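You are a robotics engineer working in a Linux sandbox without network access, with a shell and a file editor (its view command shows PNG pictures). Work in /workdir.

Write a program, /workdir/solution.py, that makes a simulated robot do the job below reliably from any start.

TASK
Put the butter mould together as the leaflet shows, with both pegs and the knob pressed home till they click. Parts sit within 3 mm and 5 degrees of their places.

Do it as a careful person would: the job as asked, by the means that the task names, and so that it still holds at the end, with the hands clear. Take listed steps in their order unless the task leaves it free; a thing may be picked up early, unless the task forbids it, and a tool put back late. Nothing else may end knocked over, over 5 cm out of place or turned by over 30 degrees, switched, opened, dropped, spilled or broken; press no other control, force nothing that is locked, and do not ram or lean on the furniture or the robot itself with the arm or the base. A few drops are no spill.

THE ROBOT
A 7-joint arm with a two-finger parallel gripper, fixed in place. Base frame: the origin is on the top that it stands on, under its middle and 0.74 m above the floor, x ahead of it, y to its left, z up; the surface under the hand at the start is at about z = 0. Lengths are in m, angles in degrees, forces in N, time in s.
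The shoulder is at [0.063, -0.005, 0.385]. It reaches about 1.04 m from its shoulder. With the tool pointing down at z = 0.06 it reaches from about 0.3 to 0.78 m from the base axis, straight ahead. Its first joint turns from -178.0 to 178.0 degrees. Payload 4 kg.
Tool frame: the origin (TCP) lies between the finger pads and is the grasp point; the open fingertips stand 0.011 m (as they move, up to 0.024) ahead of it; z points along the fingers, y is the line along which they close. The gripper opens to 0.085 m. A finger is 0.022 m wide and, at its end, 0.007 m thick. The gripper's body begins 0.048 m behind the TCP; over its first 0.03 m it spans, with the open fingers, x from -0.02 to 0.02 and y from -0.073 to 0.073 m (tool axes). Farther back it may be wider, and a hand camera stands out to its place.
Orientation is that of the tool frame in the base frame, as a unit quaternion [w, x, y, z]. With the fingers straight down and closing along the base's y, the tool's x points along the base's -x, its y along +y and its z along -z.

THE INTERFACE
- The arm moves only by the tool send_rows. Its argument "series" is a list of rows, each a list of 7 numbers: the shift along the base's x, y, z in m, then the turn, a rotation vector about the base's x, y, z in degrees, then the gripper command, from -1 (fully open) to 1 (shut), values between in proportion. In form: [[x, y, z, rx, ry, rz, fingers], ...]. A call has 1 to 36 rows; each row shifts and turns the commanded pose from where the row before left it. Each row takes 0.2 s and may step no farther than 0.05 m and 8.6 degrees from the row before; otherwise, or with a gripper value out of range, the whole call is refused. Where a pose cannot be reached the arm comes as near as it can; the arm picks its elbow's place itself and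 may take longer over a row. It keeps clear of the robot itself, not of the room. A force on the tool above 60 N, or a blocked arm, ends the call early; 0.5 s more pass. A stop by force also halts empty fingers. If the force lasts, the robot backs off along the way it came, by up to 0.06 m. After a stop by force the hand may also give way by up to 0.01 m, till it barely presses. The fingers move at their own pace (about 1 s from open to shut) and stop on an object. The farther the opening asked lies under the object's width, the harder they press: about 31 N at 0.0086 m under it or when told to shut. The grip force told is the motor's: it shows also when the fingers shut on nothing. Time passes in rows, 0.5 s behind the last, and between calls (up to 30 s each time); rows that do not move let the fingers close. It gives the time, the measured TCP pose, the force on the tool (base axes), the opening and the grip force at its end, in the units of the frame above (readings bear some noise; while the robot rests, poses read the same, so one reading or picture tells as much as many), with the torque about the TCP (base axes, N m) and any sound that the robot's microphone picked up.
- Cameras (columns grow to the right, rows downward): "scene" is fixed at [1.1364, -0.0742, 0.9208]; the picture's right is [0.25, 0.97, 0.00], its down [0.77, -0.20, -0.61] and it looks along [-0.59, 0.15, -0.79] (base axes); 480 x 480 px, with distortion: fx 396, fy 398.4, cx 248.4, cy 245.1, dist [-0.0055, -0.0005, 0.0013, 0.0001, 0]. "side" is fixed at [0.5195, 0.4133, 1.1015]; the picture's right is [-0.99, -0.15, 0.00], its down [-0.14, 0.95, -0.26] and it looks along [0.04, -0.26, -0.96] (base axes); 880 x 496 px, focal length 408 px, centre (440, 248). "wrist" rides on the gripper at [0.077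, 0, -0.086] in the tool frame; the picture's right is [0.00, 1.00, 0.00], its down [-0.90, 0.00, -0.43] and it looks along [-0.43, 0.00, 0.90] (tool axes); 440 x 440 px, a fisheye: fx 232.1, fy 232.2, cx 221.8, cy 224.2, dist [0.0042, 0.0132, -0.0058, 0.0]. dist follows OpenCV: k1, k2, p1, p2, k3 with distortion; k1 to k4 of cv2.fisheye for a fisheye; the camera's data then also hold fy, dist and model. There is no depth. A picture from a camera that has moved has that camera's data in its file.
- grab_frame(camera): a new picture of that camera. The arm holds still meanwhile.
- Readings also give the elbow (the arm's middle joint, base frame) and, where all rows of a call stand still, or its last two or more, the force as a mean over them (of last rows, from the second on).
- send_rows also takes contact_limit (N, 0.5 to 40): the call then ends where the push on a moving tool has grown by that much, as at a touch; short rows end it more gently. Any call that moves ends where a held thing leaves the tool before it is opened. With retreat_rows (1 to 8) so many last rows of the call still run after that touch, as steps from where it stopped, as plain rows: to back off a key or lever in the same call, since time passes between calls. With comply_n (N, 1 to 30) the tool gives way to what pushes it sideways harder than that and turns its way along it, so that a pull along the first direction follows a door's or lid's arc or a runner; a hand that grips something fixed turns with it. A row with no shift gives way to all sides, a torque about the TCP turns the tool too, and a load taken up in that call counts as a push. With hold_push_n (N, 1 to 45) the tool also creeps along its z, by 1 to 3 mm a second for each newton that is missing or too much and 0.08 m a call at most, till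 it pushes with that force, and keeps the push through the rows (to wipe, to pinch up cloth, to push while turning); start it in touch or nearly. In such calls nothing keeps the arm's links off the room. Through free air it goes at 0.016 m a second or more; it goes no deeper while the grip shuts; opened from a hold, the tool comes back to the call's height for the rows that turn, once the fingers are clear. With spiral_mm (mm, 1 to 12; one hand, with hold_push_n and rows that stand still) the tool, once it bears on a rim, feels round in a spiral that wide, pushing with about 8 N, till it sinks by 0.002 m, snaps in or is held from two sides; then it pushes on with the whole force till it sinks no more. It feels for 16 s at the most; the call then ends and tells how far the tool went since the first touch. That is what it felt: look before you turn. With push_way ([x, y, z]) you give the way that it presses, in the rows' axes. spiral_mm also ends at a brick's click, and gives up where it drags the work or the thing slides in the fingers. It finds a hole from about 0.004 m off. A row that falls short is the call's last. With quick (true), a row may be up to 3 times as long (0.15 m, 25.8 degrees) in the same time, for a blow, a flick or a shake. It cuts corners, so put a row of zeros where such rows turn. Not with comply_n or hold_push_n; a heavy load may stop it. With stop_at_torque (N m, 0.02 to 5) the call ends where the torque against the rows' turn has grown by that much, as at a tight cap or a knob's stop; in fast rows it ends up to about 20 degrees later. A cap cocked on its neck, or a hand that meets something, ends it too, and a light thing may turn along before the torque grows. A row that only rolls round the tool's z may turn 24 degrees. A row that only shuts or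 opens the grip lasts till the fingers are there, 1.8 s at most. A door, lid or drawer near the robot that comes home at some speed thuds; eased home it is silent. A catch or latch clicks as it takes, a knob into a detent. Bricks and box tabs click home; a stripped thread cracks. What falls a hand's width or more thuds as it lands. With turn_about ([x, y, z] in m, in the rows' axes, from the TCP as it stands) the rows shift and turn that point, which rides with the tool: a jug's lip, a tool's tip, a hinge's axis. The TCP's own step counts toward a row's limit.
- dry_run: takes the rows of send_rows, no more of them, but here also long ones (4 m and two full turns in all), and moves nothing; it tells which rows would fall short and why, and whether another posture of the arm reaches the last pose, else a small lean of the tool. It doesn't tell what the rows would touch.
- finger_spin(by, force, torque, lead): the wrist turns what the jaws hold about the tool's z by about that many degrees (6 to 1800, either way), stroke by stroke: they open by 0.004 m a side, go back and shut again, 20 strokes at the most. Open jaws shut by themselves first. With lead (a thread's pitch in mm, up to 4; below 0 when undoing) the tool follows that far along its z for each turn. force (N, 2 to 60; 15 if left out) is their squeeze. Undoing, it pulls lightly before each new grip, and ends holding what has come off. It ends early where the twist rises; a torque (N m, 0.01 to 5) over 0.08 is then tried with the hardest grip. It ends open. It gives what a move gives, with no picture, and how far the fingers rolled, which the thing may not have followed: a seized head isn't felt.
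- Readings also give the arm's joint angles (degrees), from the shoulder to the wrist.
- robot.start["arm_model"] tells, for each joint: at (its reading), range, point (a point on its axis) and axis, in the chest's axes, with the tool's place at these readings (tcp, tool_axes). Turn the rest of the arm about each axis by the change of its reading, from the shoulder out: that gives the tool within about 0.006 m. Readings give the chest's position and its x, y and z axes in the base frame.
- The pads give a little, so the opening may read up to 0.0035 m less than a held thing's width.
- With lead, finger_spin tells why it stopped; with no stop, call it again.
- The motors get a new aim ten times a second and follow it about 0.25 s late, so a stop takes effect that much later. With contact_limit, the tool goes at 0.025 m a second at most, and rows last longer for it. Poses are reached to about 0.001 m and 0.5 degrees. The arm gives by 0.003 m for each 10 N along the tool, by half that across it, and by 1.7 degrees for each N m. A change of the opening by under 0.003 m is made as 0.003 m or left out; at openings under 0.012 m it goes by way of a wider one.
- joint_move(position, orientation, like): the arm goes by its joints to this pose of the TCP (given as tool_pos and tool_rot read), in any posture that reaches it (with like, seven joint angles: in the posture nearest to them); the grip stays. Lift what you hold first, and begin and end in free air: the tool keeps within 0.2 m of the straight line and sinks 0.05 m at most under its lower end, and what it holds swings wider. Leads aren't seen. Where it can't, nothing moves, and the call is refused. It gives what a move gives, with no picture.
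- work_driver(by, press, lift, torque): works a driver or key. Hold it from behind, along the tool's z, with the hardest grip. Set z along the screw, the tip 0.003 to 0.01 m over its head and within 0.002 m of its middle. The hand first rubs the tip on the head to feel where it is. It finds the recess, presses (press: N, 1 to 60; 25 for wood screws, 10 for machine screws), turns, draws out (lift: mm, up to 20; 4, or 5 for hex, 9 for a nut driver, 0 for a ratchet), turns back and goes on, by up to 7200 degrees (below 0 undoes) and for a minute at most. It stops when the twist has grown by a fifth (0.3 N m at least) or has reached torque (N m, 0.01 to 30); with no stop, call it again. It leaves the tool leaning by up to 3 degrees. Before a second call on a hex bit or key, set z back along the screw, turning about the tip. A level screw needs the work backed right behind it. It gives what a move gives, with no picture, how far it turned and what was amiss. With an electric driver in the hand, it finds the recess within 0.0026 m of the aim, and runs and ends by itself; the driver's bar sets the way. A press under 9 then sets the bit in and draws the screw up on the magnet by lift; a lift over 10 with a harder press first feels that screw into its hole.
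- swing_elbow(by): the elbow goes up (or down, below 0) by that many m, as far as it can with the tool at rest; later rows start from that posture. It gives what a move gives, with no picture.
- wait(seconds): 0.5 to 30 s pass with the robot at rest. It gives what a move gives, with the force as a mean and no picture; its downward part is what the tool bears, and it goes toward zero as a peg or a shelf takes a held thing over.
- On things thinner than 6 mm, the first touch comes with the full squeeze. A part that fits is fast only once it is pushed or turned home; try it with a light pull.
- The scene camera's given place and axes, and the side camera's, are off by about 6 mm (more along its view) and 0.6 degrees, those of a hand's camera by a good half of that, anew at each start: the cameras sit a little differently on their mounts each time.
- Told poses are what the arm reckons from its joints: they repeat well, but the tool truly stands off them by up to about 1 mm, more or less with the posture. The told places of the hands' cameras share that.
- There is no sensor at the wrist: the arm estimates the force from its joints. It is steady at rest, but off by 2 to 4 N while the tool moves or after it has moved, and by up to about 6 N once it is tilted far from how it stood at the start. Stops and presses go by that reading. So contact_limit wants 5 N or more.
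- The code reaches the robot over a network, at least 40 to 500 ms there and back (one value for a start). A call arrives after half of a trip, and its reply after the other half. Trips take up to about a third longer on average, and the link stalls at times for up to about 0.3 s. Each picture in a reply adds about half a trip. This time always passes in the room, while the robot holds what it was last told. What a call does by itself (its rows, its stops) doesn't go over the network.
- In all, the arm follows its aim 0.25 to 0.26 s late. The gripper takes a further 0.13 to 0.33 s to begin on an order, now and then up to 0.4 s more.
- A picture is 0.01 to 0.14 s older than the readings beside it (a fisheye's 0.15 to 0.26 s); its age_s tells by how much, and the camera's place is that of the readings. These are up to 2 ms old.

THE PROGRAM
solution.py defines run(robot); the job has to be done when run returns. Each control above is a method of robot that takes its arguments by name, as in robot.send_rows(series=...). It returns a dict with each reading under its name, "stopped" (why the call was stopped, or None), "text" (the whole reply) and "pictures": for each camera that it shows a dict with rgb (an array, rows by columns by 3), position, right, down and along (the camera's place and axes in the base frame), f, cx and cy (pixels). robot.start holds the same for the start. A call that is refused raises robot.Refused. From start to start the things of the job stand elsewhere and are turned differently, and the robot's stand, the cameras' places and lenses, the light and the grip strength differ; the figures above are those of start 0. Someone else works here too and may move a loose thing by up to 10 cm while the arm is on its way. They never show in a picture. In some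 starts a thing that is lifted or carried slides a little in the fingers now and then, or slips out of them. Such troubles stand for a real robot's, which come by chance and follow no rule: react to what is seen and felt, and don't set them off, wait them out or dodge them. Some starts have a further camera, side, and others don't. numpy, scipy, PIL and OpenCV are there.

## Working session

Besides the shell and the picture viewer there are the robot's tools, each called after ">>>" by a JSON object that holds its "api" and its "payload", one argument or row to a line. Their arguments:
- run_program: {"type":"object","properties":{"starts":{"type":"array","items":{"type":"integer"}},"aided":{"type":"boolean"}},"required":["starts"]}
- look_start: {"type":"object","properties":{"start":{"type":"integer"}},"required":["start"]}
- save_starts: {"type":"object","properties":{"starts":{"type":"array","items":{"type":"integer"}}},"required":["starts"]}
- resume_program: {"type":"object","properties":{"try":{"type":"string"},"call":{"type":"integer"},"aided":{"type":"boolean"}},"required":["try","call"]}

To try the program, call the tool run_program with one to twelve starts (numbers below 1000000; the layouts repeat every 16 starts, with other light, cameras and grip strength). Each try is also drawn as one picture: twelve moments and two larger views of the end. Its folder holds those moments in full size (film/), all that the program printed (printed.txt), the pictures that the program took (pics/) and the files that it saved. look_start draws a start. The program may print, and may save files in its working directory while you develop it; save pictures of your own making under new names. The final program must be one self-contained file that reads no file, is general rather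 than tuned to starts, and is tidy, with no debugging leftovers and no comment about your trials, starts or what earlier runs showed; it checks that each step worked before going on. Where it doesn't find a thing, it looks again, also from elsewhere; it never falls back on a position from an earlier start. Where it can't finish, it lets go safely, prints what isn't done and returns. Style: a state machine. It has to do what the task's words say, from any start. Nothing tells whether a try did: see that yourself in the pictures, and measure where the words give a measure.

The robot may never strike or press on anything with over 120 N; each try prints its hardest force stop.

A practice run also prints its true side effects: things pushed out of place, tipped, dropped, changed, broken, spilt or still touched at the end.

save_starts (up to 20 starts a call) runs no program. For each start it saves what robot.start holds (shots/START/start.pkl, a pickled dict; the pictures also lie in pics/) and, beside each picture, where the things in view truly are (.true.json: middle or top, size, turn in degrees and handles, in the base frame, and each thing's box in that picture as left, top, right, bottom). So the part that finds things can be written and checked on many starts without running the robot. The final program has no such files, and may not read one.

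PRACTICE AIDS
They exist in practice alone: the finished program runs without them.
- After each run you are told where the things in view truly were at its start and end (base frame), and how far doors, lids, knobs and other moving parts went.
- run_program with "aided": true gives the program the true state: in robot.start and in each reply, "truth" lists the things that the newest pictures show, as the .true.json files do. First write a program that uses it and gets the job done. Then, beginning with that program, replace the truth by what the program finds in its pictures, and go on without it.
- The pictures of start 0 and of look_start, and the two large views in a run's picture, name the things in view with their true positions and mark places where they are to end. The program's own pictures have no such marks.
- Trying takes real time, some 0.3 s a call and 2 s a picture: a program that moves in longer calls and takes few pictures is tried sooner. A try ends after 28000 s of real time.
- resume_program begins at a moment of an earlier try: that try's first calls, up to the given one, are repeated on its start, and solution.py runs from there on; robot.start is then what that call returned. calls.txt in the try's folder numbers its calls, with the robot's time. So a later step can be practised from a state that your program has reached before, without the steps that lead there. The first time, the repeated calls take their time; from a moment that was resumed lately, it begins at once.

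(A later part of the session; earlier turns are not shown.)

```bash
cd /workdir && cat src/50_job.py
```

```text
# ---------------------------------------------------------------- the job

SURVEY = ((0.45, -45, 0.38), (0.52, -25, 0.38), (0.56, -5, 0.35), (0.45, 15, 0.33), (0.38, 40, 0.33), (0.36, 62, 0.33),
          (0.38, 84, 0.33))
PATIENCE = 15


class Job:
    """The state machine: each state is a method that does one thing, checks it, and gives the next state."""

    def __init__(self, robot):
        self.robot, self.arm = robot, Arm(robot)
        self.camera, self.world = Camera(robot.start["pictures"]["wrist"], self.arm.measured), World()
        self.planner = Planner(self.world, self.arm.kinematics)
        self.visits = collections.Counter()
        self.step = self.part = self.plan = self.stance = self.views = None
        self.grip = self.likeness = self.goal = None
        self.early, self.entry = 0.0, np.zeros(3)
        self.shunned, self.spots, self.hunches = [], [], []
        self.misses, self.dropped = 0, False

    def run(self):
        state = self.survey
        while state:
            self.visits[state.__name__] += 1
            state = self.give_up() if self.visits[state.__name__] > PATIENCE else state()

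    # ---- looking

    def picture(self):
        shot = self.robot.grab_frame(camera="wrist")["pictures"]["wrist"]
        view = View(shot, self.camera, self.arm.measured[:3, 3], self.arm.width)
        return view if self.world.edges is None else self.world.screen(view)

    def vantage(self, p, distance, aside=0.0, yaw=0.0, pitch=0.0):
        """A free tool pose from which the camera sees p at about this distance, turned so if it can be."""
        azimuth = heading(p - self.arm.kinematics.shoulder)
        options = []
        for more, swing, lean in itertools.product((0, 0.04, 0.08), (0, 45, -45, 90, -90), (0, 15, -15, 30)):
            R = tool_pose((0, 0, 0), azimuth + 180 + yaw + swing, pitch + lean)[:3, :3]
            T = pose(R, p - R @ (self.camera.nominal[:3, 3] + (distance + more) * unit((-0.15, aside, 1))))
            options.append((self.arm.kinematics.strain(T) + more / 0.02 + abs(swing) / 45 + abs(lean) / 20, T))
        for cost, T in sorted(options, key=lambda option: option[0]):
            if np.isfinite(cost) and self.planner.clearance([T], SPAN) > 0.02:
                return T
        return None

    def look_from(self, poses):
        return [self.picture() for T in poses if T is not None and self.travel(T)]

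    def look_at(self, p, distance=0.19):
        """Two views of a spot, from either side; each new look at it is taken from somewhere else."""
        yaw = (0, 40, -40, 80, -80)[(self.visits["locate"] - 1) % 5]
        return self.look_from([self.vantage(p, distance, aside, yaw) for aside in (-0.28, 0.28)])

    def look_round(self):
        """Views of the whole table, from a little elsewhere each time."""
        by = (0, 1, -1)[(self.visits["survey"] + self.visits["search"] - 1) % 3]
        return self.look_from([self.arm.kinematics.outward(radius + 0.05 * by, azimuth + 8 * by, height)
                               for radius, azimuth, height in SURVEY])

    def sight_part(self, view, doubt):
        """Follows the part's slides in the fingers and tells whether it slid; with `doubt` its seat is fitted anew."""
        kind, seat = self.part.kind, inv(self.grip)
        pads = (fingertip(self.plan.width) - 8 * MM) * Z
        slide = self.likeness.slide(view, pads)
        if slide is not None:
            seat = slide @ seat
            self.likeness = Likeness(view, kind, seat)
        if doubt:
            leeway = spread(0.25 * doubt, 0.15, 0.15 * doubt, 0.15, 0.2 * doubt, 0.3)
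            seat = fit(kind.shape, seat, [view.from_hand()], [], frame_at(pads), leeway, (3 + doubt / 2, 3, 2.5, 2.5))[0]
        self.grip, self.part.T = inv(seat), self.arm.measured @ seat
        return slide is not None

    def sight_hole(self, view):
        """Where the yoke's hole for the peg is, counted from its proper place."""
        yoke = self.world.mould.T @ next(step.T for step in STEPS if step.kind is YOKE)
        T, support = max((fit(YOKE.shape, yoke @ spin(Z, degrees), [view], [self.part], yoke,
                              spread(1, 1, 0.05, 0.02, 0.02, 1), (6, 5, 4, 3, 2.5, 2.5)) for degrees in (0, 2, -2)),
                         key=lambda found: found[1])
        hole = np.r_[self.step.T[:2, 3], 12 * MM]
        return (apply(T, hole) - apply(yoke, hole)) * (1, 1, 0) * (support > 0.35)

    # ---- moving

    def holding(self):
        return self.grip is not None and -5 * MM < self.arm.width - self.plan.width < 4 * MM

    def in_place(self, T):
        distance, degrees = self.step.kind.apart(T, self.world.mould.T @ self.step.T)
        return distance < 2.4 * MM and degrees < (1.5 if self.step.kind is YOKE else 4)

    def travel(self, T):
        """Takes the hand, with what it holds, to T by a safe way."""
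        arm = self.arm
        points, but = hand(round(arm.width / MM))[1][::2], []
        if self.grip is not None:
            points, but = np.r_[points, apply(inv(self.grip), self.part.kind.skin[::3])], [self.part]
        if arm.kinematics.solve(T) is None:
            return False
        up, postures, over = self.planner.route(arm.aim, arm.joints, T, points, *but)
        there = apart(arm.aim, up)[0] < 2 * MM or arm.line(up, 0.025)
        for q in postures:
            there = there and arm.swing(over if q is postures[-1] else arm.kinematics.forward(q), q)
        return there and arm.follow([T] if postures else [over, T], 0.025)

    def hover(self, height):
        """The tool pose that holds the part this high over its place."""
        return self.world.mould.T @ shift(z=height) @ self.goal @ self.grip

    def height(self):
        """How high over its place the held part stands."""
        return self.arm.measured[2, 3] - self.hover(0)[2, 3]

    def lower(self, height, aside):
        """Lets the part down, this far to one side of its place, till it is at the height or meets something."""
        self.arm.line(moved(self.hover(self.height()), aside), 1.6 * MM)
        self.arm.line(moved(self.hover(height), aside), 1.6 * MM, contact_limit=8)
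        return self.height()

    def thread(self, height, aside, enough):
        """Lowers a round part, and tries round about till it is low enough."""
        hops = ring(1.3, 0, 6) if self.misses % 2 == 0 else ring(2.5, 0, 8)
        reached = self.lower(height, aside)
        for hop in hops * MM:
            if reached < enough or not self.holding():
                break
            self.arm.rise(2.5 * MM)
            reached = self.lower(height, aside + hop)
        return reached < enough

    def let_go(self, opening):
        arm = self.arm
        self.part.T = arm.measured @ inv(self.grip)
        arm.jaws(opening)
        self.grip = None
        arm.line(arm.aim @ shift(z=-BACK), 8 * MM)
        arm.jaws(SPAN)

    # ---- states

    def survey(self):
        """Looks over the table and finds the mould and the parts."""
        arm, world, camera = self.arm, self.world, self.camera
        camera.forget()
        arm.rise(max(0.4 - arm.aim[2, 3], 0), 0.02)
        views = self.look_round()
        if len(views) < 3:
            return self.survey
        camera.learn_colour(views)
        chart = Chart(views, world.LOW, world.HIGH, 6 * MM)
        world.learn_table(chart)
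        world.find(world.leaflet, chart)
        views = [world.screen(view) for view in views]
        world.mould.T = None
        world.find(world.mould, world.chart(views))
        if world.mould.T is None:
            return self.survey
        world.mould.T = calibrate(camera, BASE.shape, world.mould.T, views)
        chart = world.chart(views)
        world.find_boards(chart)
        for part in world.loose:
            part.T = None
        for part in world.loose:
            world.find(part, chart)
        return self.calibrate

    def calibrate(self):
        """Looks at the base from all round, to learn just where it stands and how the camera sits on the hand."""
        mould, camera = self.world.mould, self.camera
        known = camera.mount, camera.doubt
        views = self.look_from([self.vantage(mould.middle, 0.2, 0, yaw, pitch)
                                for yaw, pitch in ((-120, 0), (-80, 35), (-20, -30), (20, 0), (80, 35), (120, 0))])
        T = calibrate(camera, BASE.shape, mould.T, views, height=0.7)
        steady = spread(0.3, 0.3, 0.3, 0.05, 0.05, 0.1)
        fits = [fit(BASE.shape, T, [view], [], T, steady, (4, 3, 3)) for view in views]
        if len(views) > 2 and all(support > 0.4 and apart(T, U)[0] < 2.5 * MM for U, support in fits):
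            self.arm.set_datum(T[2, 3])
            mould.T = moved(T, -T[2, 3] * Z)
            return self.begin_step
        camera.mount, camera.doubt = known
        return self.calibrate if self.world.sight_mould(views[-1:]) else self.survey

    def begin_step(self):
        if not self.world.todo:
            return self.finish
        self.visits.clear()
        self.step, self.dropped = self.world.todo[0], False
        self.shunned, self.spots, self.hunches = [], [], []
        return self.choose

    def choose(self):
        self.part = min((part for part in self.world.loose if part.kind is self.step.kind),
                        key=lambda part: np.inf if part.T is None else np.linalg.norm(part.middle[:2]))
        return self.search if self.part.T is None else self.locate

    def locate(self):
        """Takes a close look at the part where it was last seen."""
        part, spot = self.part, self.part.middle
        self.views = self.look_at(spot)
        score = self.world.track(part, self.views, closely=True, anyhow=self.dropped) if self.views else 0.0
        if score < SURE:
            self.spots.append(part.middle)
            return self.inspect
        return self.locate if np.linalg.norm(part.middle - spot) > 0.04 else self.assess

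    def inspect(self):
        """Looks from all round at the spot where the part should be, to find it there however it lies."""
        world, part, spot = self.world, self.part, self.spots[-1][:2]
        by_mould = np.linalg.norm(spot - world.mould.middle[:2]) < 0.12
        spot = np.r_[spot, 0.055 if by_mould else 0.02]
        self.views = self.look_from([self.vantage(spot, 0.21, 0.38 * aside, 0, 21 * pitch)
                                     for aside, pitch, _ in ring(1, 0, 6) @ turn(Z, 25 * self.visits["inspect"])])
        guesses, part.T = [] if part.T is None else [part.T], None
        if len(self.views) < 3:
            return self.search
        if world.mould.distance(spot) < 0.08:
            world.sight_mould(self.views)
            guesses += [world.mould.T @ step.T for step in world.todo if step.kind is part.kind]
        world.sight_boards(self.views, spot)
        score, T = world.recognise(part, self.views, spot, guesses)
        if T is None:
            return self.search
        if score < LIKELY and not any(np.all(np.array(part.kind.apart(T, U)) < (4 * MM, 6)) for U in self.hunches):
            self.hunches.append(T)
            return self.search
        part.T = T
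        if np.linalg.norm(part.middle[:2] - spot[:2]) > 0.06:
            self.spots.append(part.middle)
            return self.inspect
        return self.assess

    def assess(self):
        """Sees whether the part is in its place already; if not, notes what lies round it."""
        world, part, step = self.world, self.part, self.step
        if world.mould.distance(part.middle) < part.kind.radius + 0.04:
            world.sight_mould(self.views)
        if part.kind is step.kind:
            rise = part.middle[2] - apply(step.T, step.kind.middle)[2]
            if step.clicks and 1.5 * MM < rise < step.depth - 4 * MM and self.in_place(moved(part.T, -rise * Z)):
                return self.press
            if self.in_place(part.T):
                return self.press if step.clicks and not self.visits["press"] else self.end_step
        world.sight_boards(self.views, part.middle)
        for other in world.loose:
            if other is not part and other.T is not None and other.distance(part.middle) < part.kind.radius + 0.04:
                world.track(other, self.views)
        return self.plan_grip

    def search(self):
        """Looks over the whole table for the parts that are not where they were."""
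        world, views = self.world, self.look_round()
        if not views:
            return self.search
        chart = world.chart(views)
        for part in world.loose:
            if part.T is not None and world.judge(part.kind, part.T, views, NEARBY, but=[part])[0] < 0.6:
                part.T = None
        for part in sorted(world.loose, key=lambda part: part is self.part):
            if part.T is None:
                world.find(part, chart, anyhow=part is self.part)
        if self.part.T is not None and all(np.linalg.norm(self.part.middle[:2] - p[:2]) > 0.03 for p in self.spots):
            return self.locate
        self.part.T = self.hunches[-1] if self.hunches and self.visits["search"] % 2 else None
        self.spots.append(world.suspect(self.part.kind, chart, self.spots) if self.part.T is None else self.part.middle)
        return self.inspect

    def plan_grip(self):
        self.plan = self.planner.choose_grip(self.part, self.step, self.shunned)
        return self.approach if self.plan else self.make_room

    def make_room(self):
        """After a second look, turns to the neighbour that is most in the way of a part that can't be taken."""
        if self.visits["make_room"] == 1:
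            return self.locate
        skin = apply(self.part.T, self.part.kind.skin)
        gaps = {other: other.distance(skin).min() for other in self.world.things(self.part) if other.kind.holds}
        for other in sorted(gaps, key=gaps.get):
            if gaps[other] < 0.025 and self.planner.choose_grip(other, self.step):
                self.part = other
                return self.locate
        return self.drag

    def drag(self):
        """Draws a part that can't be gripped toward open ground, with the shut fingertips resting on it."""
        arm, part = self.arm, self.part
        tool, way = self.planner.choose_drag(part) or (None, None)
        if tool is None or not self.travel(moved(tool, 0.05 * Z)):
            return self.locate
        arm.jaws(0)
        arm.line(moved(tool, 0.015 * Z))
        arm.line(moved(tool, -5 * MM * Z), 2 * MM, contact_limit=5)
        start, resting = arm.aim, arm.force
        for _ in range(round(np.linalg.norm(way) / 0.01)):
            arm.push_down(7, slide=0.01 * unit(way))
            if np.linalg.norm((arm.force - resting)[:2]) > 14:
                break
        part.T = moved(part.T, (arm.aim - start)[:3, 3])
        arm.rise(0.06)
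        arm.jaws(SPAN)
        self.dropped = True
        self.spots.append(part.middle)
        return self.inspect

    def approach(self):
        """Brings the hand before the part, and makes sure that the part is still there."""
        world, part, plan = self.world, self.part, self.plan
        if not self.travel(plan.tool @ shift(z=-BACK)):
            self.shunned.append(plan.grip)
            return self.locate
        view, others = self.picture(), world.near(part.middle, part.kind.radius + 0.08, part)
        T, support = fit(part.kind.shape, part.T, [view], [other for other in others if other.kind.colour != "slate"],
                         frame_at(part.middle), spread(1, 1, 0.03, 0.02, 0.02, 1), (6, 5, 4, 3, 2.5, 2.5))
        by_mould = world.mould.distance(apply(T, part.kind.skin)).min() < 0.015
        colour = max(colour_match(part.kind, T, [view], others), 0.55 * by_mould)
        if support + colour < LIKELY or part.kind.apart(T, part.T)[0] > 3.5 * MM:
            self.shunned += [plan.grip] * (self.visits["approach"] > 1)
            return self.locate
        self.plan, part.T = plan._replace(tool=T @ inv(part.T) @ plan.tool), T
        return self.grasp

    def grasp(self):
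        arm, plan = self.arm, self.plan
        arm.jaws(plan.opening)
        there = arm.line(plan.tool @ shift(z=-0.045)) and arm.line(plan.tool, 3 * MM, contact_limit=8)
        if there or np.linalg.norm(arm.measured[:3, 3] - plan.tool[:3, 3]) < 1.5 * MM:
            arm.jaws(0)
            self.grip = plan.grip
            if self.holding():
                return self.lift
            self.grip = None
            arm.jaws(plan.opening)
        self.shunned.append(plan.grip)
        arm.line(plan.tool @ shift(z=-BACK), 8 * MM)
        arm.jaws(SPAN)
        return self.locate

    def lift(self):
        arm = self.arm
        self.likeness, self.misses = Likeness(self.picture(), self.part.kind, inv(self.grip)), 0
        if not (arm.rise(0.024, 4 * MM) and arm.rise(0.05) and self.holding()):
            return self.recover
        self.sight_part(self.picture(), doubt=3 if self.dropped else 1)
        return self.carry

    def carry(self):
        """Takes the part to high over its place if the grip will do there, and else turns to laying it down."""
        mould, step, targets = self.world.mould, self.step, self.plan.targets
        ways = self.planner.ways(self.part, step)
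        for targets in itertools.chain([targets] * (len(targets.poses) > targets.final), ways):
            self.stance = self.planner.put(self.part, self.grip, self.plan.width, targets)
            if self.stance.tool is not None:
                break
        else:
            return self.give_up
        if self.stance.target >= targets.final:
            return self.lay_down
        release = inv(targets.mould) @ self.stance.tool @ inv(self.grip)
        self.early = apply(release, step.kind.middle)[2] - apply(step.T, step.kind.middle)[2]
        self.goal = shift(z=-self.early) @ release
        overhead = mould.kind.corners[:, 2].max() - step.T[2, 3]
        return self.align if self.travel(self.hover(max(step.depth + 0.045, overhead + 0.02))) else self.recover

    def align(self):
        """Comes down over the place by stages, looking each time at the part in the fingers and at the mould."""
        arm, world, step = self.arm, self.world, self.step
        for above in (0.025, 0.009, 0.004):
            if not self.holding():
                return self.recover
            view, before = self.picture(), world.mould.T
            slid = self.sight_part(view, doubt=3 if self.misses and above > 0.02 else 0)
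            if not world.sight_mould([view]):
                return self.seek_mould
            if slid or apart(before, world.mould.T)[0] > 8 * MM:
                return self.carry
            if step.kind is PEG and above > 0.005:
                self.entry = self.sight_hole(view)
            if not arm.line(self.hover(step.depth + above), 8 * MM):
                return self.recover
        return self.insert

    def seek_mould(self):
        """Looks for the mould from high above, with the part in the hand."""
        world = self.world
        views = self.look_from([self.vantage(world.mould.middle, 0.3, aside, 40 * self.visits["seek_mould"] - 60)
                                for aside in (-0.3, 0.3)])
        if not self.holding():
            return self.recover
        for view in views:
            view.clear &= ~view.silhouette(self.part.kind.shape.pieces, view.tool @ inv(self.grip), 3)
        self.part.T = self.arm.measured @ inv(self.grip)
        return self.carry if views and world.sight_mould(views) else self.seek_mould

    def insert(self):
        """Lets the part down into its place, feeling for the way where it catches."""
        arm, step, centre = self.arm, self.step, np.zeros(3)
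        arm.clicked = False
        bottom = self.early or -3 * MM
        enough = max(self.early, {PEG: 12 * MM, KNOB: 6 * MM}.get(step.kind, 0)) + 2.5 * MM
        if step.kind is PEG:
            inside = (self.thread(step.depth - 8 * MM, self.entry, step.depth - 6 * MM)
                      and self.thread(bottom, centre, enough))
        elif step.kind.round:
            inside = self.thread(bottom, centre, enough)
        else:
            if self.lower(bottom, centre) > enough and self.holding():
                arm.push_down(10, spiral_mm=3)
                if enough < self.height() < step.depth - 3 * MM:
                    self.lower(bottom, centre)
            inside = self.height() < enough
        if not self.holding():
            return self.recover
        if inside:
            return self.release
        self.misses += 1
        arm.rise(step.depth + 0.04 - self.height(), 5 * MM)
        return self.align if self.misses % 3 else self.put_aside

    def release(self):
        """Centres a part that has play in its place, and lets go."""
        if self.step.kind in (PLUNGER, YOKE):
            height = max(min(self.height(), 0.5 * MM) + 0.5 * MM, self.early)
            for _ in range(2):
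                self.arm.line(self.hover(height), 1 * MM)
        self.let_go(self.stance.opening)
        return self.press if self.step.clicks else self.check

    def press(self):
        """Presses the part home with the shut fingertips, harder and harder till it clicks."""
        arm, step, mould = self.arm, self.step, self.world.mould
        top = apply(mould.T @ step.T, (0, 0, step.kind.corners[:, 2].max() + fingertip(0)))
        tools = [tool_pose(top, heading(mould.T[:3, 0]) + yaw) for yaw in range(0, 360, 30)]
        tool = min(tools, key=lambda T: arm.kinematics.strain(T) + crowding(self.planner.clearance([T], 0, self.part))
                   + 0.002 * angle(T[:3, 0], arm.aim[:3, 0]))
        if not self.travel(moved(tool, 0.05 * Z)):
            return self.press
        arm.jaws(0)
        arm.line(moved(tool, 0.022 * Z))
        arm.line(moved(tool, -0.03 * Z), 1.5 * MM, contact_limit=20)
        for force in (30, 45, 45):
            if not arm.clicked:
                arm.push_down(force)
        for height in (0.03, 0.05):
            arm.line(moved(tool, height * Z), 8 * MM)
        arm.jaws(SPAN)
        return self.check

    def check(self):
        """Looks whether the part sits in its place; in doubt it is looked at more closely."""
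        world, step, part = self.world, self.step, self.part
        view = self.picture()
        world.sight_mould([view])
        goal = world.mould.T @ step.T
        T, support = fit(step.kind.shape, goal, [view], [world.mould], frame_at(apply(goal, step.kind.middle)),
                         spread(1, 1, 0.5, 0.7, 0.7, 1), (6, 5, 4, 3, 2.5, 2.5))
        part.T = T
        if step.clicks and not self.arm.clicked and self.visits["press"] < 2:
            return self.press
        if self.arm.clicked or support > 0.4 and self.in_place(T):
            return self.end_step
        self.dropped = True
        self.spots.append(part.middle)
        return self.inspect

    def end_step(self):
        self.world.build_in(self.part, self.step)
        return self.begin_step

    def put_aside(self):
        """Chooses where to lay a part that won't go into its place as it is held."""
        self.stance = self.planner.put(self.part, self.grip, self.plan.width, self.planner.aside(self.part))
        return self.carry if self.stance.tool is None else self.lay_down

    def lay_down(self):
        """Lays the part on a free spot of the table, to take it up anew or to have it out of the way."""
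        arm, stance = self.arm, self.stance
        if not (self.travel(moved(stance.tool, 0.03 * Z)) and self.holding()):
            return self.recover
        arm.line(moved(stance.tool, -3 * MM * Z), 2 * MM, contact_limit=6)
        self.let_go(stance.opening)
        self.dropped = True
        return self.locate if self.part.kind is self.step.kind else self.choose

    def recover(self):
        """Goes on after a move that fell short, or looks for a part that has left the fingers."""
        arm, part = self.arm, self.part
        part.T = arm.measured @ inv(self.grip)
        arm.jaws(0)
        if self.holding():
            arm.rise(0.02)
            return self.carry if self.visits["recover"] % 3 else self.put_aside
        self.spots.append(part.middle)
        self.grip, self.dropped, part.T = None, True, None
        clear = moved(arm.aim, 0.06 * Z)
        if not arm.line(clear, 0.01):
            arm.line(clear, 0.01)
        arm.jaws(SPAN)
        return self.inspect

    def finish(self):
        self.arm.rise(0.08)
        print("The butter mould is put together.")

    def give_up(self):
        """Sets down what the hand holds, clears the hand, and tells what is left to do."""
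        arm = self.arm
        if self.holding():
            stance = self.planner.put(self.part, self.grip, self.plan.width, self.planner.aside(self.part))
            if stance.tool is not None:
                self.travel(moved(stance.tool, 0.03 * Z))
            arm.rise(-arm.aim[2, 3], 4 * MM, contact_limit=6)
            self.let_go(self.plan.opening)
        arm.rise(0.08)
        print("Not done:", ", ".join(step.kind.name for step in self.world.todo))


def run(robot):
    Job(robot).run()
```

```bash
cd /workdir && cat src/30_vision.py
```

```text
# ---------------------------------------------------------------- pictures

def soft(x, width):
    return 1 / (1 + np.exp(np.clip(-x / width, -30, 30)))


def axes_of(picture):
    return Rotation.from_matrix(np.c_[picture["right"], picture["down"], picture["along"]]).as_matrix()


class Camera:
    """The hand's camera: its told place in the tool frame, how it sits off that, and the table's colour in it."""

    def __init__(self, picture, tool):
        self.nominal = inv(tool) @ pose(axes_of(picture), picture["position"])
        self.table = None
        self.forget()

    def forget(self):
        """Goes back to the told seat. `doubt` is the seat's covariance; `margin` (px) is kept round the fingers."""
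        self.mount, self.doubt, self.margin = np.eye(4), np.diag(spread(3, 3, 3, 0.35, 0.35, 0.35) ** 2), 12

    def learn_colour(self, views):
        rgb = np.concatenate([view.image[30:230:3, 80:360:3].reshape(-1, 3) for view in views])
        chroma = np.log((rgb[:, [0, 2]] + 6) / (rgb[:, [1]] + 6))
        counts, *edges = np.histogram2d(*chroma.T, bins=60, range=[(-0.9, -0.15), (-0.6, 0.3)], weights=rgb[:, 1])
        peak = np.unravel_index(ndimage.gaussian_filter(counts, 2).argmax(), counts.shape)
        near = np.linalg.norm(chroma - [edge[k] for edge, k in zip(edges, peak)], axis=1) < 0.1
        self.table = np.median(rgb[near], axis=0)


class View:
    """One picture of the hand's fisheye camera."""

    def __init__(self, picture, camera, tcp, opening):
        self.camera, self.tool = camera, pose(axes_of(picture) @ camera.nominal[:3, :3].T, tcp)
        self.focal = np.array([picture["f"], picture.get("fy", picture["f"])], float)
        self.centre = np.array([picture["cx"], picture["cy"]], float)
        self.dist = np.asarray(picture["dist"], float)
        self.image, self.lined = cv2.GaussianBlur(np.asarray(picture["rgb"], np.float32), (0, 0), 0.6), False
        fingers = self.silhouette(hand(round(opening / MM))[0].pieces, self.tool, camera.margin)
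        rows, columns = np.indices(fingers.shape)
        self.clear = np.pad(~fingers[4:-4, 4:-4], 4)
        self.clear &= np.hypot(columns - self.centre[0], rows - self.centre[1]) < 0.53 * fingers.shape[1]

    @property
    def T(self):
        return self.tool @ self.camera.nominal @ self.camera.mount

    @property
    def eye(self):
        return self.T[:3, 3]

    @property
    def down(self):
        """How far down lies from the fingers' way, in degrees about the line along which they close."""
        return heading((-self.tool[2, 2], -self.tool[2, 0]))

    def from_hand(self):
        """The same view with the tool frame in place of the base frame."""
        view = copy.copy(self)
        view.tool = np.eye(4)
        return view

    def lens(self, a):
        d, a2 = self.dist, a * a
        return a * (1 + a2 * (d[0] + a2 * (d[1] + a2 * (d[2] + a2 * d[3]))))

    def project(self, P):
        x, y, z = np.moveaxis(apply(inv(self.T), P), -1, 0)
        r = np.maximum(np.hypot(x, y), 1e-12)
        s = self.lens(np.minimum(np.arctan2(r, z), 1.6)) / r
        return np.stack([x * s, y * s], -1) * self.focal + self.centre

    def rays(self, q):
        m, angles = (q - self.centre) / self.focal, np.linspace(0, 1.5, 200)
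        a = np.interp(np.linalg.norm(m, axis=1), self.lens(angles), angles)
        return np.c_[unit(m) * np.sin(a)[:, None], np.cos(a)] @ self.T[:3, :3].T

    def sees(self, q):
        column, row = np.moveaxis(np.clip(np.rint(q), 0, np.array(self.clear.shape[::-1]) - 1).astype(int), -1, 0)
        return self.clear[row, column]

    def silhouette(self, pieces, T, grown=0):
        mask = np.zeros(self.image.shape[:2], np.uint8)
        for piece in pieces:
            q = np.rint(self.project(apply(T, piece.outline)) * 8).astype(np.int32)
            cv2.fillConvexPoly(mask, cv2.convexHull(q), 1, shift=3)
        return grow(mask, grown)

    def parted(self):
        """The same view without its thin bright lines, and with nothing but them."""
        plain, lines = copy.copy(self), copy.copy(self)
        plain.image = cv2.morphologyEx(self.image, cv2.MORPH_OPEN, cv2.getStructuringElement(cv2.MORPH_ELLIPSE, (9, 9)))
        lines.image, lines.lined = self.image - plain.image, True
        return plain, lines

    def slopes(self):
        """The squared slope at each pixel, as a vector of twice its angle and as a number."""
        level = np.sqrt(self.image + 10)
        across, down = cv2.Sobel(level, -1, 1, 0) / 8, cv2.Sobel(level, -1, 0, 1) / 8
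        return np.dstack([(across ** 2 - down ** 2).sum(2), (2 * across * down).sum(2)]), (across ** 2 + down ** 2).sum(2)

    def grain(self):
        """The direction of the edge at each pixel, as a vector of twice its angle that is short where there is none."""
        return self.slopes[0] / (self.slopes[1][..., None] + 0.2 ** 2)

    def edges(self):
        """The places and normals of the picture's edge points, and a map that numbers the nearest at each half pixel."""
        doubled = cv2.GaussianBlur(self.slopes[0], (0, 0), 0.6)
        strength = np.linalg.norm(doubled, axis=2) ** 0.5
        strong = (strength > 0.13) & self.clear
        a = np.arctan2(*doubled[strong].T[::-1]) / 2
        q, normal = np.argwhere(strong)[:, ::-1], np.c_[np.cos(a), np.sin(a)]
        before, here, after = (sample(strength, q + k * normal) for k in (-1, 0, 1))
        q = q + (0.5 * (before - after) / np.minimum(before - 2 * here + after, -1e-6))[:, None] * normal
        q, normal = (array[(here >= before) & (here > after)] for array in (q, normal))
        number = np.full(2 * np.array(strong.shape), -1)
        number[tuple(np.rint(2 * q).astype(int).T[::-1])] = np.arange(len(q))
        return q, normal, number[tuple(ndimage.distance_transform_edt(number < 0, None, False, True))]

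    def colours(self):
        """How well each pixel suits each material."""
        level = np.log((cv2.GaussianBlur(self.image, (0, 0), 0.6) + 6) / (self.camera.table + 6)).astype(np.float32)
        red, blue = level[..., 0] - level[..., 1], level[..., 2] - level[..., 1]
        glare = soft(self.image[..., 0] - min(238, 1.72 * self.camera.table[0]), 4)
        table = soft(0.15 - red, 0.025) * soft(blue + 0.15, 0.03) * (1 - glare)
        warm = soft(red - blue - 0.42 + 0.07 * glare + 0.1 * soft(-0.2 - level[..., 1], 0.05), 0.03)
        dark = soft(blue + 0.45 * red - 0.13, 0.03) * (1 - glare)
        yellow = soft(-blue - 0.62 * red, 0.03)
        grey = (1 - table) * (1 - warm)
        cream = glare * (0.5 + 0.5 * soft(0.03 - blue, 0.02))
        return dict(table=table, wood=warm, beech=np.maximum(warm * (1 - 0.5 * dark), cream),
                    carved=np.maximum(warm * (0.6 + 0.4 * dark), cream), walnut=warm * (0.1 + 0.9 * dark),
                    brass=np.maximum(warm * (0.3 * (1 - dark) + 0.7 * yellow), 0.9 * glare),
                    white=grey * np.maximum(soft(level[..., 0] - 0.45, 0.05), glare) + 0.4 * warm,
                    slate=grey * (1 - 0.3 * glare) + 0.6 * warm)


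def grow(mask, by):
    disc = cv2.getStructuringElement(cv2.MORPH_ELLIPSE, (2 * by + 1, 2 * by + 1))
    return cv2.dilate(mask.astype(np.uint8), disc) > 0


def sample(image, q):
    q = np.asarray(q, np.float32)
    flat = q.reshape(-1, 2)
    rows = np.resize(flat, (-(-max(len(flat), 1) // 1024), 1024, 2))
    out = cv2.remap(image, rows, None, cv2.INTER_LINEAR, borderMode=cv2.BORDER_REPLICATE)
    return out.reshape((-1,) + image.shape[2:])[:len(flat)].reshape(q.shape[:-1] + image.shape[2:])


# ---------------------------------------------------------------- fitting shapes to edges

def visible_contour(view, shape, T, others):
    """The shape's contour at pose T, less what is hidden and what runs too close together to tell apart."""
    local, tangent = shape.contour(apply(inv(T), view.eye))
    P = apply(T, local)
    q = view.project(P)
    keep = view.sees(q)
    for other in others:
        back = inv(other.T)
        keep[keep] = ~other.kind.shape.hides(apply(back, P[keep]), apply(back, view.eye), 0.3 * MM)
    local, P, q, tangent = local[keep], P[keep], q[keep], tangent[keep]
    along = view.project(P + tangent @ T[:3, :3].T * 0.2 * MM) - q
    keep = np.linalg.norm(along, axis=1) > 0.3 * view.focal[0] * 0.2 * MM / np.linalg.norm(P - view.eye, axis=1)
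    normal = unit(along)[:, ::-1] * (1, -1)
    if len(q) > 1:
        i, j = cKDTree(q).query_pairs(5.0, output_type="ndarray").T
        gap = np.abs(((q[j] - q[i]) * normal[i]).sum(1))
        crowded = (np.abs((normal[i] * normal[j]).sum(1)) > 0.95) & (gap > 0.9) & (gap < 2.8)
        top = np.where(P[i, 2] > P[j, 2] + 3 * MM, i, np.where(P[j, 2] > P[i, 2] + 3 * MM, j, -1))
        keep[i[crowded & (top != i)]] = keep[j[crowded & (top != j)]] = False
    return local[keep], normal[keep]


def find_edges(view, q, normal, reach):
    """For each point, the offset (px) along its normal of the likeliest edge, and that edge's strength."""
    s = np.arange(-reach - 1.5, reach + 1.51, 0.5)
    side = normal[:, ::-1] * (1, -1)
    line = q[:, None] + s[None, :, None] * normal[:, None]
    colour = sum(sample(view.image, line + k * side[:, None]) for k in (-1.4, 0, 1.4)) / 3
    level = (colour[:, 2:] + colour[:, :-2]).mean(2) / 2
    slope = np.linalg.norm(colour[:, 2:] - colour[:, :-2], axis=2) / np.sqrt(level + 25) * 11
    s, slope = s[1:-1], 0.35 * level if view.lined else slope
    peak = (slope[:, 1:-1] >= slope[:, :-2]) & (slope[:, 1:-1] > slope[:, 2:])
    merit = np.where(peak, np.sqrt(slope[:, 1:-1]) * np.exp(-0.5 * (s[1:-1] / (0.8 * reach)) ** 2), 0)
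    k = merit.argmax(1) + 1
    rows = np.arange(len(q))
    a, b, c = slope[rows, k - 1], slope[rows, k], slope[rows, k + 1]
    offset = s[k] + 0.25 * np.clip((a - c) / np.minimum(a - 2 * b + c, -1e-6), -1, 1)
    return offset, np.where(merit.max(1) > 0, b, 0)


def edge_terms(view, contour, T, reach):
    """Per contour point: its place, how its picture moves along the normal with it, the edge's offset, a weight."""
    P, normal = apply(T, contour[0]), contour[1]
    q = view.project(P)
    offset, strength = find_edges(view, q, normal, reach)
    grad = np.stack([((view.project(P + 1e-5 * e) - q) * normal).sum(1) / 1e-5 for e in np.eye(3)], 1)
    return P, grad, offset, np.clip((strength - 4) / 12, 0, 1) / (1 + (offset / (0.3 * reach)) ** 2) ** 2


def jacobian(frame, P, grad):
    R = frame[:3, :3]
    return np.c_[grad @ R, np.cross(P - frame[:3, 3], grad) @ R]


def spread(*mm_and_degrees):
    return np.r_[np.array(mm_and_degrees[:3]) * MM, np.radians(mm_and_degrees[3:])]


def fit(shape, T, views, others, frame, sigma, reaches):
    """Moves the shape from T till its contour lies on the edges; `sigma` is how far it may be off in `frame`.

    Gives the pose, and the share of the contour that has found an edge, the worst direction counting half.
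    """
    start, d = inv(frame) @ T, np.zeros(6)
    pairs = [pair for view in views
             for pair in (zip(view.parted(), (shape, shape.inlay)) if shape.inlay else [(view, shape)])]
    for k, reach in enumerate(reaches):
        if k % 3 == 0:
            contours = [(view, visible_contour(view, drawn, T, others)) for view, drawn in pairs]
        terms = [edge_terms(view, contour, T, reach) for view, contour in contours if len(contour[0])]
        if sum(len(term[0]) for term in terms) < 8:
            return T, 0.0
        P, grad, offset, weight = map(np.concatenate, zip(*terms))
        J = jacobian(moved(frame, frame[:3, :3] @ d[:3]), P, grad)
        d = d + np.linalg.solve(J.T @ (J * weight[:, None]) + np.diag(sigma ** -2.0),
                                J.T @ (weight * offset) - d / sigma ** 2)
        T = frame @ step_pose(d) @ start
    J = jacobian(frame_at(P.mean(0)), P, grad)[:, :2]
    every = J.T @ J + np.eye(2)
    weakest = linalg.eigvalsh(J.T @ (J * weight[:, None]), every)[0]
    return T, float(weight.mean() + weakest) / 2


class Likeness:
    """How a held part looks from the hand. It keeps to the same pixels for as long as it doesn't slide."""

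    def __init__(self, view, kind, seat):
        self.down, view = view.down, view.from_hand()
        inside = view.silhouette(kind.shape.pieces, seat, 1) & view.clear
        strength = np.linalg.norm(view.grain, axis=2) * inside
        best = np.argsort(-strength, axis=None)[:min(inside.sum() // 2, 2400) + 1:2]
        self.pixels = np.c_[np.unravel_index(best, inside.shape)][:, ::-1]
        self.grain = view.grain.reshape(-1, 2)[best]
        self.points = apply(seat, kind.shape.contour(apply(inv(seat), view.eye))[0])
        self.nearest = cKDTree(view.project(self.points)).query(self.pixels)[1]

    def slide(self, view, pads):
        """The move (tool frame) by which the part has plainly slid between the pads, or None."""
        downward = np.linspace(self.down, view.down, 1 + int(abs(self.down - view.down) / 20 + 0.7))
        ways = [(way, 0.0) for way in downward] + [(view.down + off, 0.02) for off in (-90, -35, 35, 90, 180)]
        swings = (0, 3, -3, 6, -6, 10, -10, 15, -15, 21, -21, 28, -28)
        moves, odds = [], []
        for (way, toll), mm, degrees in itertools.product(ways, np.arange(0, 16, 0.5), swings):
            if toll * mm < 0.13:
                moves.append(frame_at(pads + mm * MM * turn(Y, way)[:, 2]) @ spin(Y, degrees) @ frame_at(-pads))
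                odds.append(0 if mm < 0.7 and not degrees else 0.07 + (0.003 + toll) * mm + 0.04 * abs(degrees) ** 0.4)
        view, moves = view.from_hand(), np.array(moves)
        flow = view.project(np.einsum("mij,pj->mpi", moves[:, :3, :3], self.points) + moves[:, None, :3, 3])
        flow -= view.project(self.points)
        grain = sample(view.grain * view.clear[..., None], self.pixels + flow[:, self.nearest])
        best = np.argmax((grain * self.grain).sum((1, 2)) * (1 - np.array(odds)))
        return moves[best] if odds[best] else None


def calibrate(camera, shape, T, views, height=0.1):
    """Fits the camera's seat on its mount together with the pose of a thing that stands within `height` mm of z = 0.

    What is known of the seat already counts, and each view may be off by as much as the arm errs.
    """
    errors, tools, views = np.zeros((len(views), 6)), [view.tool for view in views], list(map(copy.copy, views))
    known = linalg.block_diag(np.diag(spread(30, 30, height, 0.05, 0.05, 7) ** -2.0), np.linalg.inv(camera.doubt),
                              *[np.diag(spread(0.5, 0.5, 0.5, 0.08, 0.08, 0.08) ** -2.0)] * len(views))
    level, seat = pose(turn(Z, heading(T[:3, 0])), np.r_[T[:2, 3], 0]), camera.mount
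    for reach in (10, 10, 8, 8, 6, 6, 4, 4, 3, 3, 2.5, 2.5):
        H, g = known, -known @ np.r_[pose_step(inv(level) @ T), pose_step(inv(seat) @ camera.mount), errors.ravel()]
        for view, tool, error, which in zip(views, tools, errors, np.eye(len(views))):
            view.tool = tool @ step_pose(error)
            contour = visible_contour(view, shape, T, [])
            if len(contour[0]):
                P, grad, offset, weight = edge_terms(view, contour, T, reach)
                J = np.c_[jacobian(T, P, grad), -jacobian(view.T, P, grad), np.kron(which, -jacobian(view.tool, P, grad))]
                H, g = H + J.T @ (J * weight[:, None]), g + J.T @ (weight * offset)
        d = np.linalg.solve(H, g)
        T, camera.mount, errors = T @ step_pose(d[:6]), camera.mount @ step_pose(d[6:12]), errors + d[12:].reshape(-1, 6)
    camera.doubt, camera.margin = 2 * np.linalg.inv(H)[6:12, 6:12], 5
    return T


# ---------------------------------------------------------------- finding things

def unexplained(view, kind, others):
    """The view's map of the kind's colour, toned down where other things account for it."""
    colour = view.colours[kind.colour].copy()
    for other in others:
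        if other.kind.holds or other.kind.colour == "wood" and not kind.round or other.kind.colour == kind.colour:
            mask = view.silhouette(other.kind.shape.pieces, other.T, 1)
            colour[mask] = np.minimum(colour[mask], 0.3 if kind.colour != "slate" else 0.5)
    return colour


def colour_match(kind, T, views, others):
    """How much more of the kind's colour lies inside its outline than just round it."""
    inside, outside = [np.zeros(0)], [np.full(5, 0.5)]
    for view in views:
        if view.sees(view.project(apply(T, kind.middle))):
            body = view.silhouette(kind.dyed, T)
            colour = unexplained(view, kind, others)
            inside.append(colour[~grow(~body, 1) & view.clear])
            outside.append(colour[grow(body, 4) & ~grow(body, 1) & view.clear])
    inside, outside = np.concatenate(inside), np.concatenate(outside)
    return float(inside.mean() - outside.mean()) if len(inside) > 10 else 0.0


@functools.lru_cache(maxsize=None)
def probes(kind, rest):
    """Points in a resting thing, most just under its top, and points in the air round it, with weights."""
    T, step = kind.rests[rest], max(2 * MM, kind.radius / 22)
    corners = apply(T, kind.corners)
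    x, y = [np.arange(-n, n + 1) * step for n in np.ceil((np.abs(corners[:, :2]).max(0) + 10 * MM) / step + 1)]
    z = np.arange(corners[:, 2].max() - 2 * MM, 0, -max(2 * MM, step / 2))
    P = np.stack(np.meshgrid(x, y, z, indexing="ij"), -1).reshape(-1, len(z), 3)
    depth = np.min([piece.distance(apply(inv(T), P)) for piece in kind.dyed], axis=0)
    depth = np.maximum(depth, -0.5 * MM)
    top = (depth < depth.min(1, keepdims=True) + 0.2 * MM).argmax(1)
    P, depth = P[np.arange(len(P)), top], depth.min(1)
    inner, outer = P[depth < 0], P[(depth > 2 * MM) & (depth < 3 * MM + max(4 * MM, step))]
    inner, outer = [Q[np.random.default_rng(0).permutation(len(Q))[:100]] for Q in (inner, outer)]
    if kind.holds:
        inner = np.r_[inner, apply(T, kind.flesh[:len(inner) // 2])]
    return np.r_[inner, outer], np.r_[np.full(len(inner), 1 / len(inner)), np.full(len(outer), -1 / len(outer))]


class Chart:
    """The colours that a set of views agree on, over a patch of the table and the air above it."""

    def __init__(self, views, low, high, cell=3 * MM):
        self.views, self.cell, self.storeys = views, cell, {}
        self.grid = np.stack(np.meshgrid(*[np.arange(a, b, cell) for a, b in zip(low, high)], indexing="ij"), -1)

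    def layer(self, images, storey):
        """The agreement of the images, one for each view, at the height of a storey."""
        if storey not in self.storeys:
            P = np.dstack([self.grid, np.full(self.grid.shape[:2], storey * 2 * self.cell)])
            pixels = [view.project(P).astype(np.float32) for view in self.views]
            weights = np.array([view.sees(q) * np.clip(unit(view.eye - P)[..., 2] - 0.5, 0, 1) ** 2
                                for view, q in zip(self.views, pixels)], np.float32)
            self.storeys[storey] = list(zip(pixels, weights / (weights.sum(0) + 1e-4)))
        return sum(weight * cv2.remap(np.sqrt(image), q, None, cv2.INTER_LINEAR)
                   for image, (q, weight) in zip(images, self.storeys[storey])) ** 2

    def propose(self, kind, rest, level, images, allowed, count):
        """The poses at which the images best fill the kind's outline."""
        points, weight = probes(kind, rest)
        storeys, storey = np.unique(np.rint((points[:, 2] + level) / (2 * self.cell)).astype(int), return_inverse=True)
        volume = np.array([self.layer(images, k) for k in storeys])
        filled = ndimage.uniform_filter(volume[np.bincount(storey[weight > 0]).argmax()], 1 + 2 * int(kind.round) * 3)
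        allowed = allowed & (filled > (0.1 if kind.round else 0.25))
        if kind.radius > 42 * self.cell:
            allowed[::2], allowed[:, ::2] = False, False
        cells = np.flatnonzero(allowed)
        upright = kind.round and abs(kind.rests[rest][2, 2]) > 0.99
        period = 180 if any(abs((kind.rests[rest] @ F @ inv(kind.rests[rest]))[0, 0] + 1) < 1e-3 and
                            (kind.rests[rest] @ F @ inv(kind.rests[rest]))[2, 2] > 0.99 for F in kind.flips) else 360
        yaws = [0] if upright else np.arange(0, period, np.clip(round(0.3 / kind.radius), 4, 15))
        found = []
        for yaw in yaws:
            i, j = np.rint(points @ turn(Z, yaw)[:2].T / self.cell).astype(int).T
            score = volume.take(cells[:, None] + (storey * allowed.shape[0] + i) * allowed.shape[1] + j, mode="clip") @ weight
            best = np.argsort(-score)[:150]
            found += [(score[k], *self.grid.reshape(-1, 2)[cells[k]], yaw) for k in best if score[k] > 0.15]
        found, chosen = np.array(sorted(found, reverse=True)).reshape(-1, 4), []
        while len(found) and len(chosen) < count:
            score, x, y, yaw = found[0]
            chosen.append((score, shift(x, y, level) @ spin(Z, yaw) @ kind.rests[rest]))
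            found = found[(np.hypot(found[:, 1] - x, found[:, 2] - y) > max(8 * MM, 0.3 * kind.radius))
                          | (np.abs(wrap(found[:, 3] - yaw, period)) > 35)]
        return chosen
```

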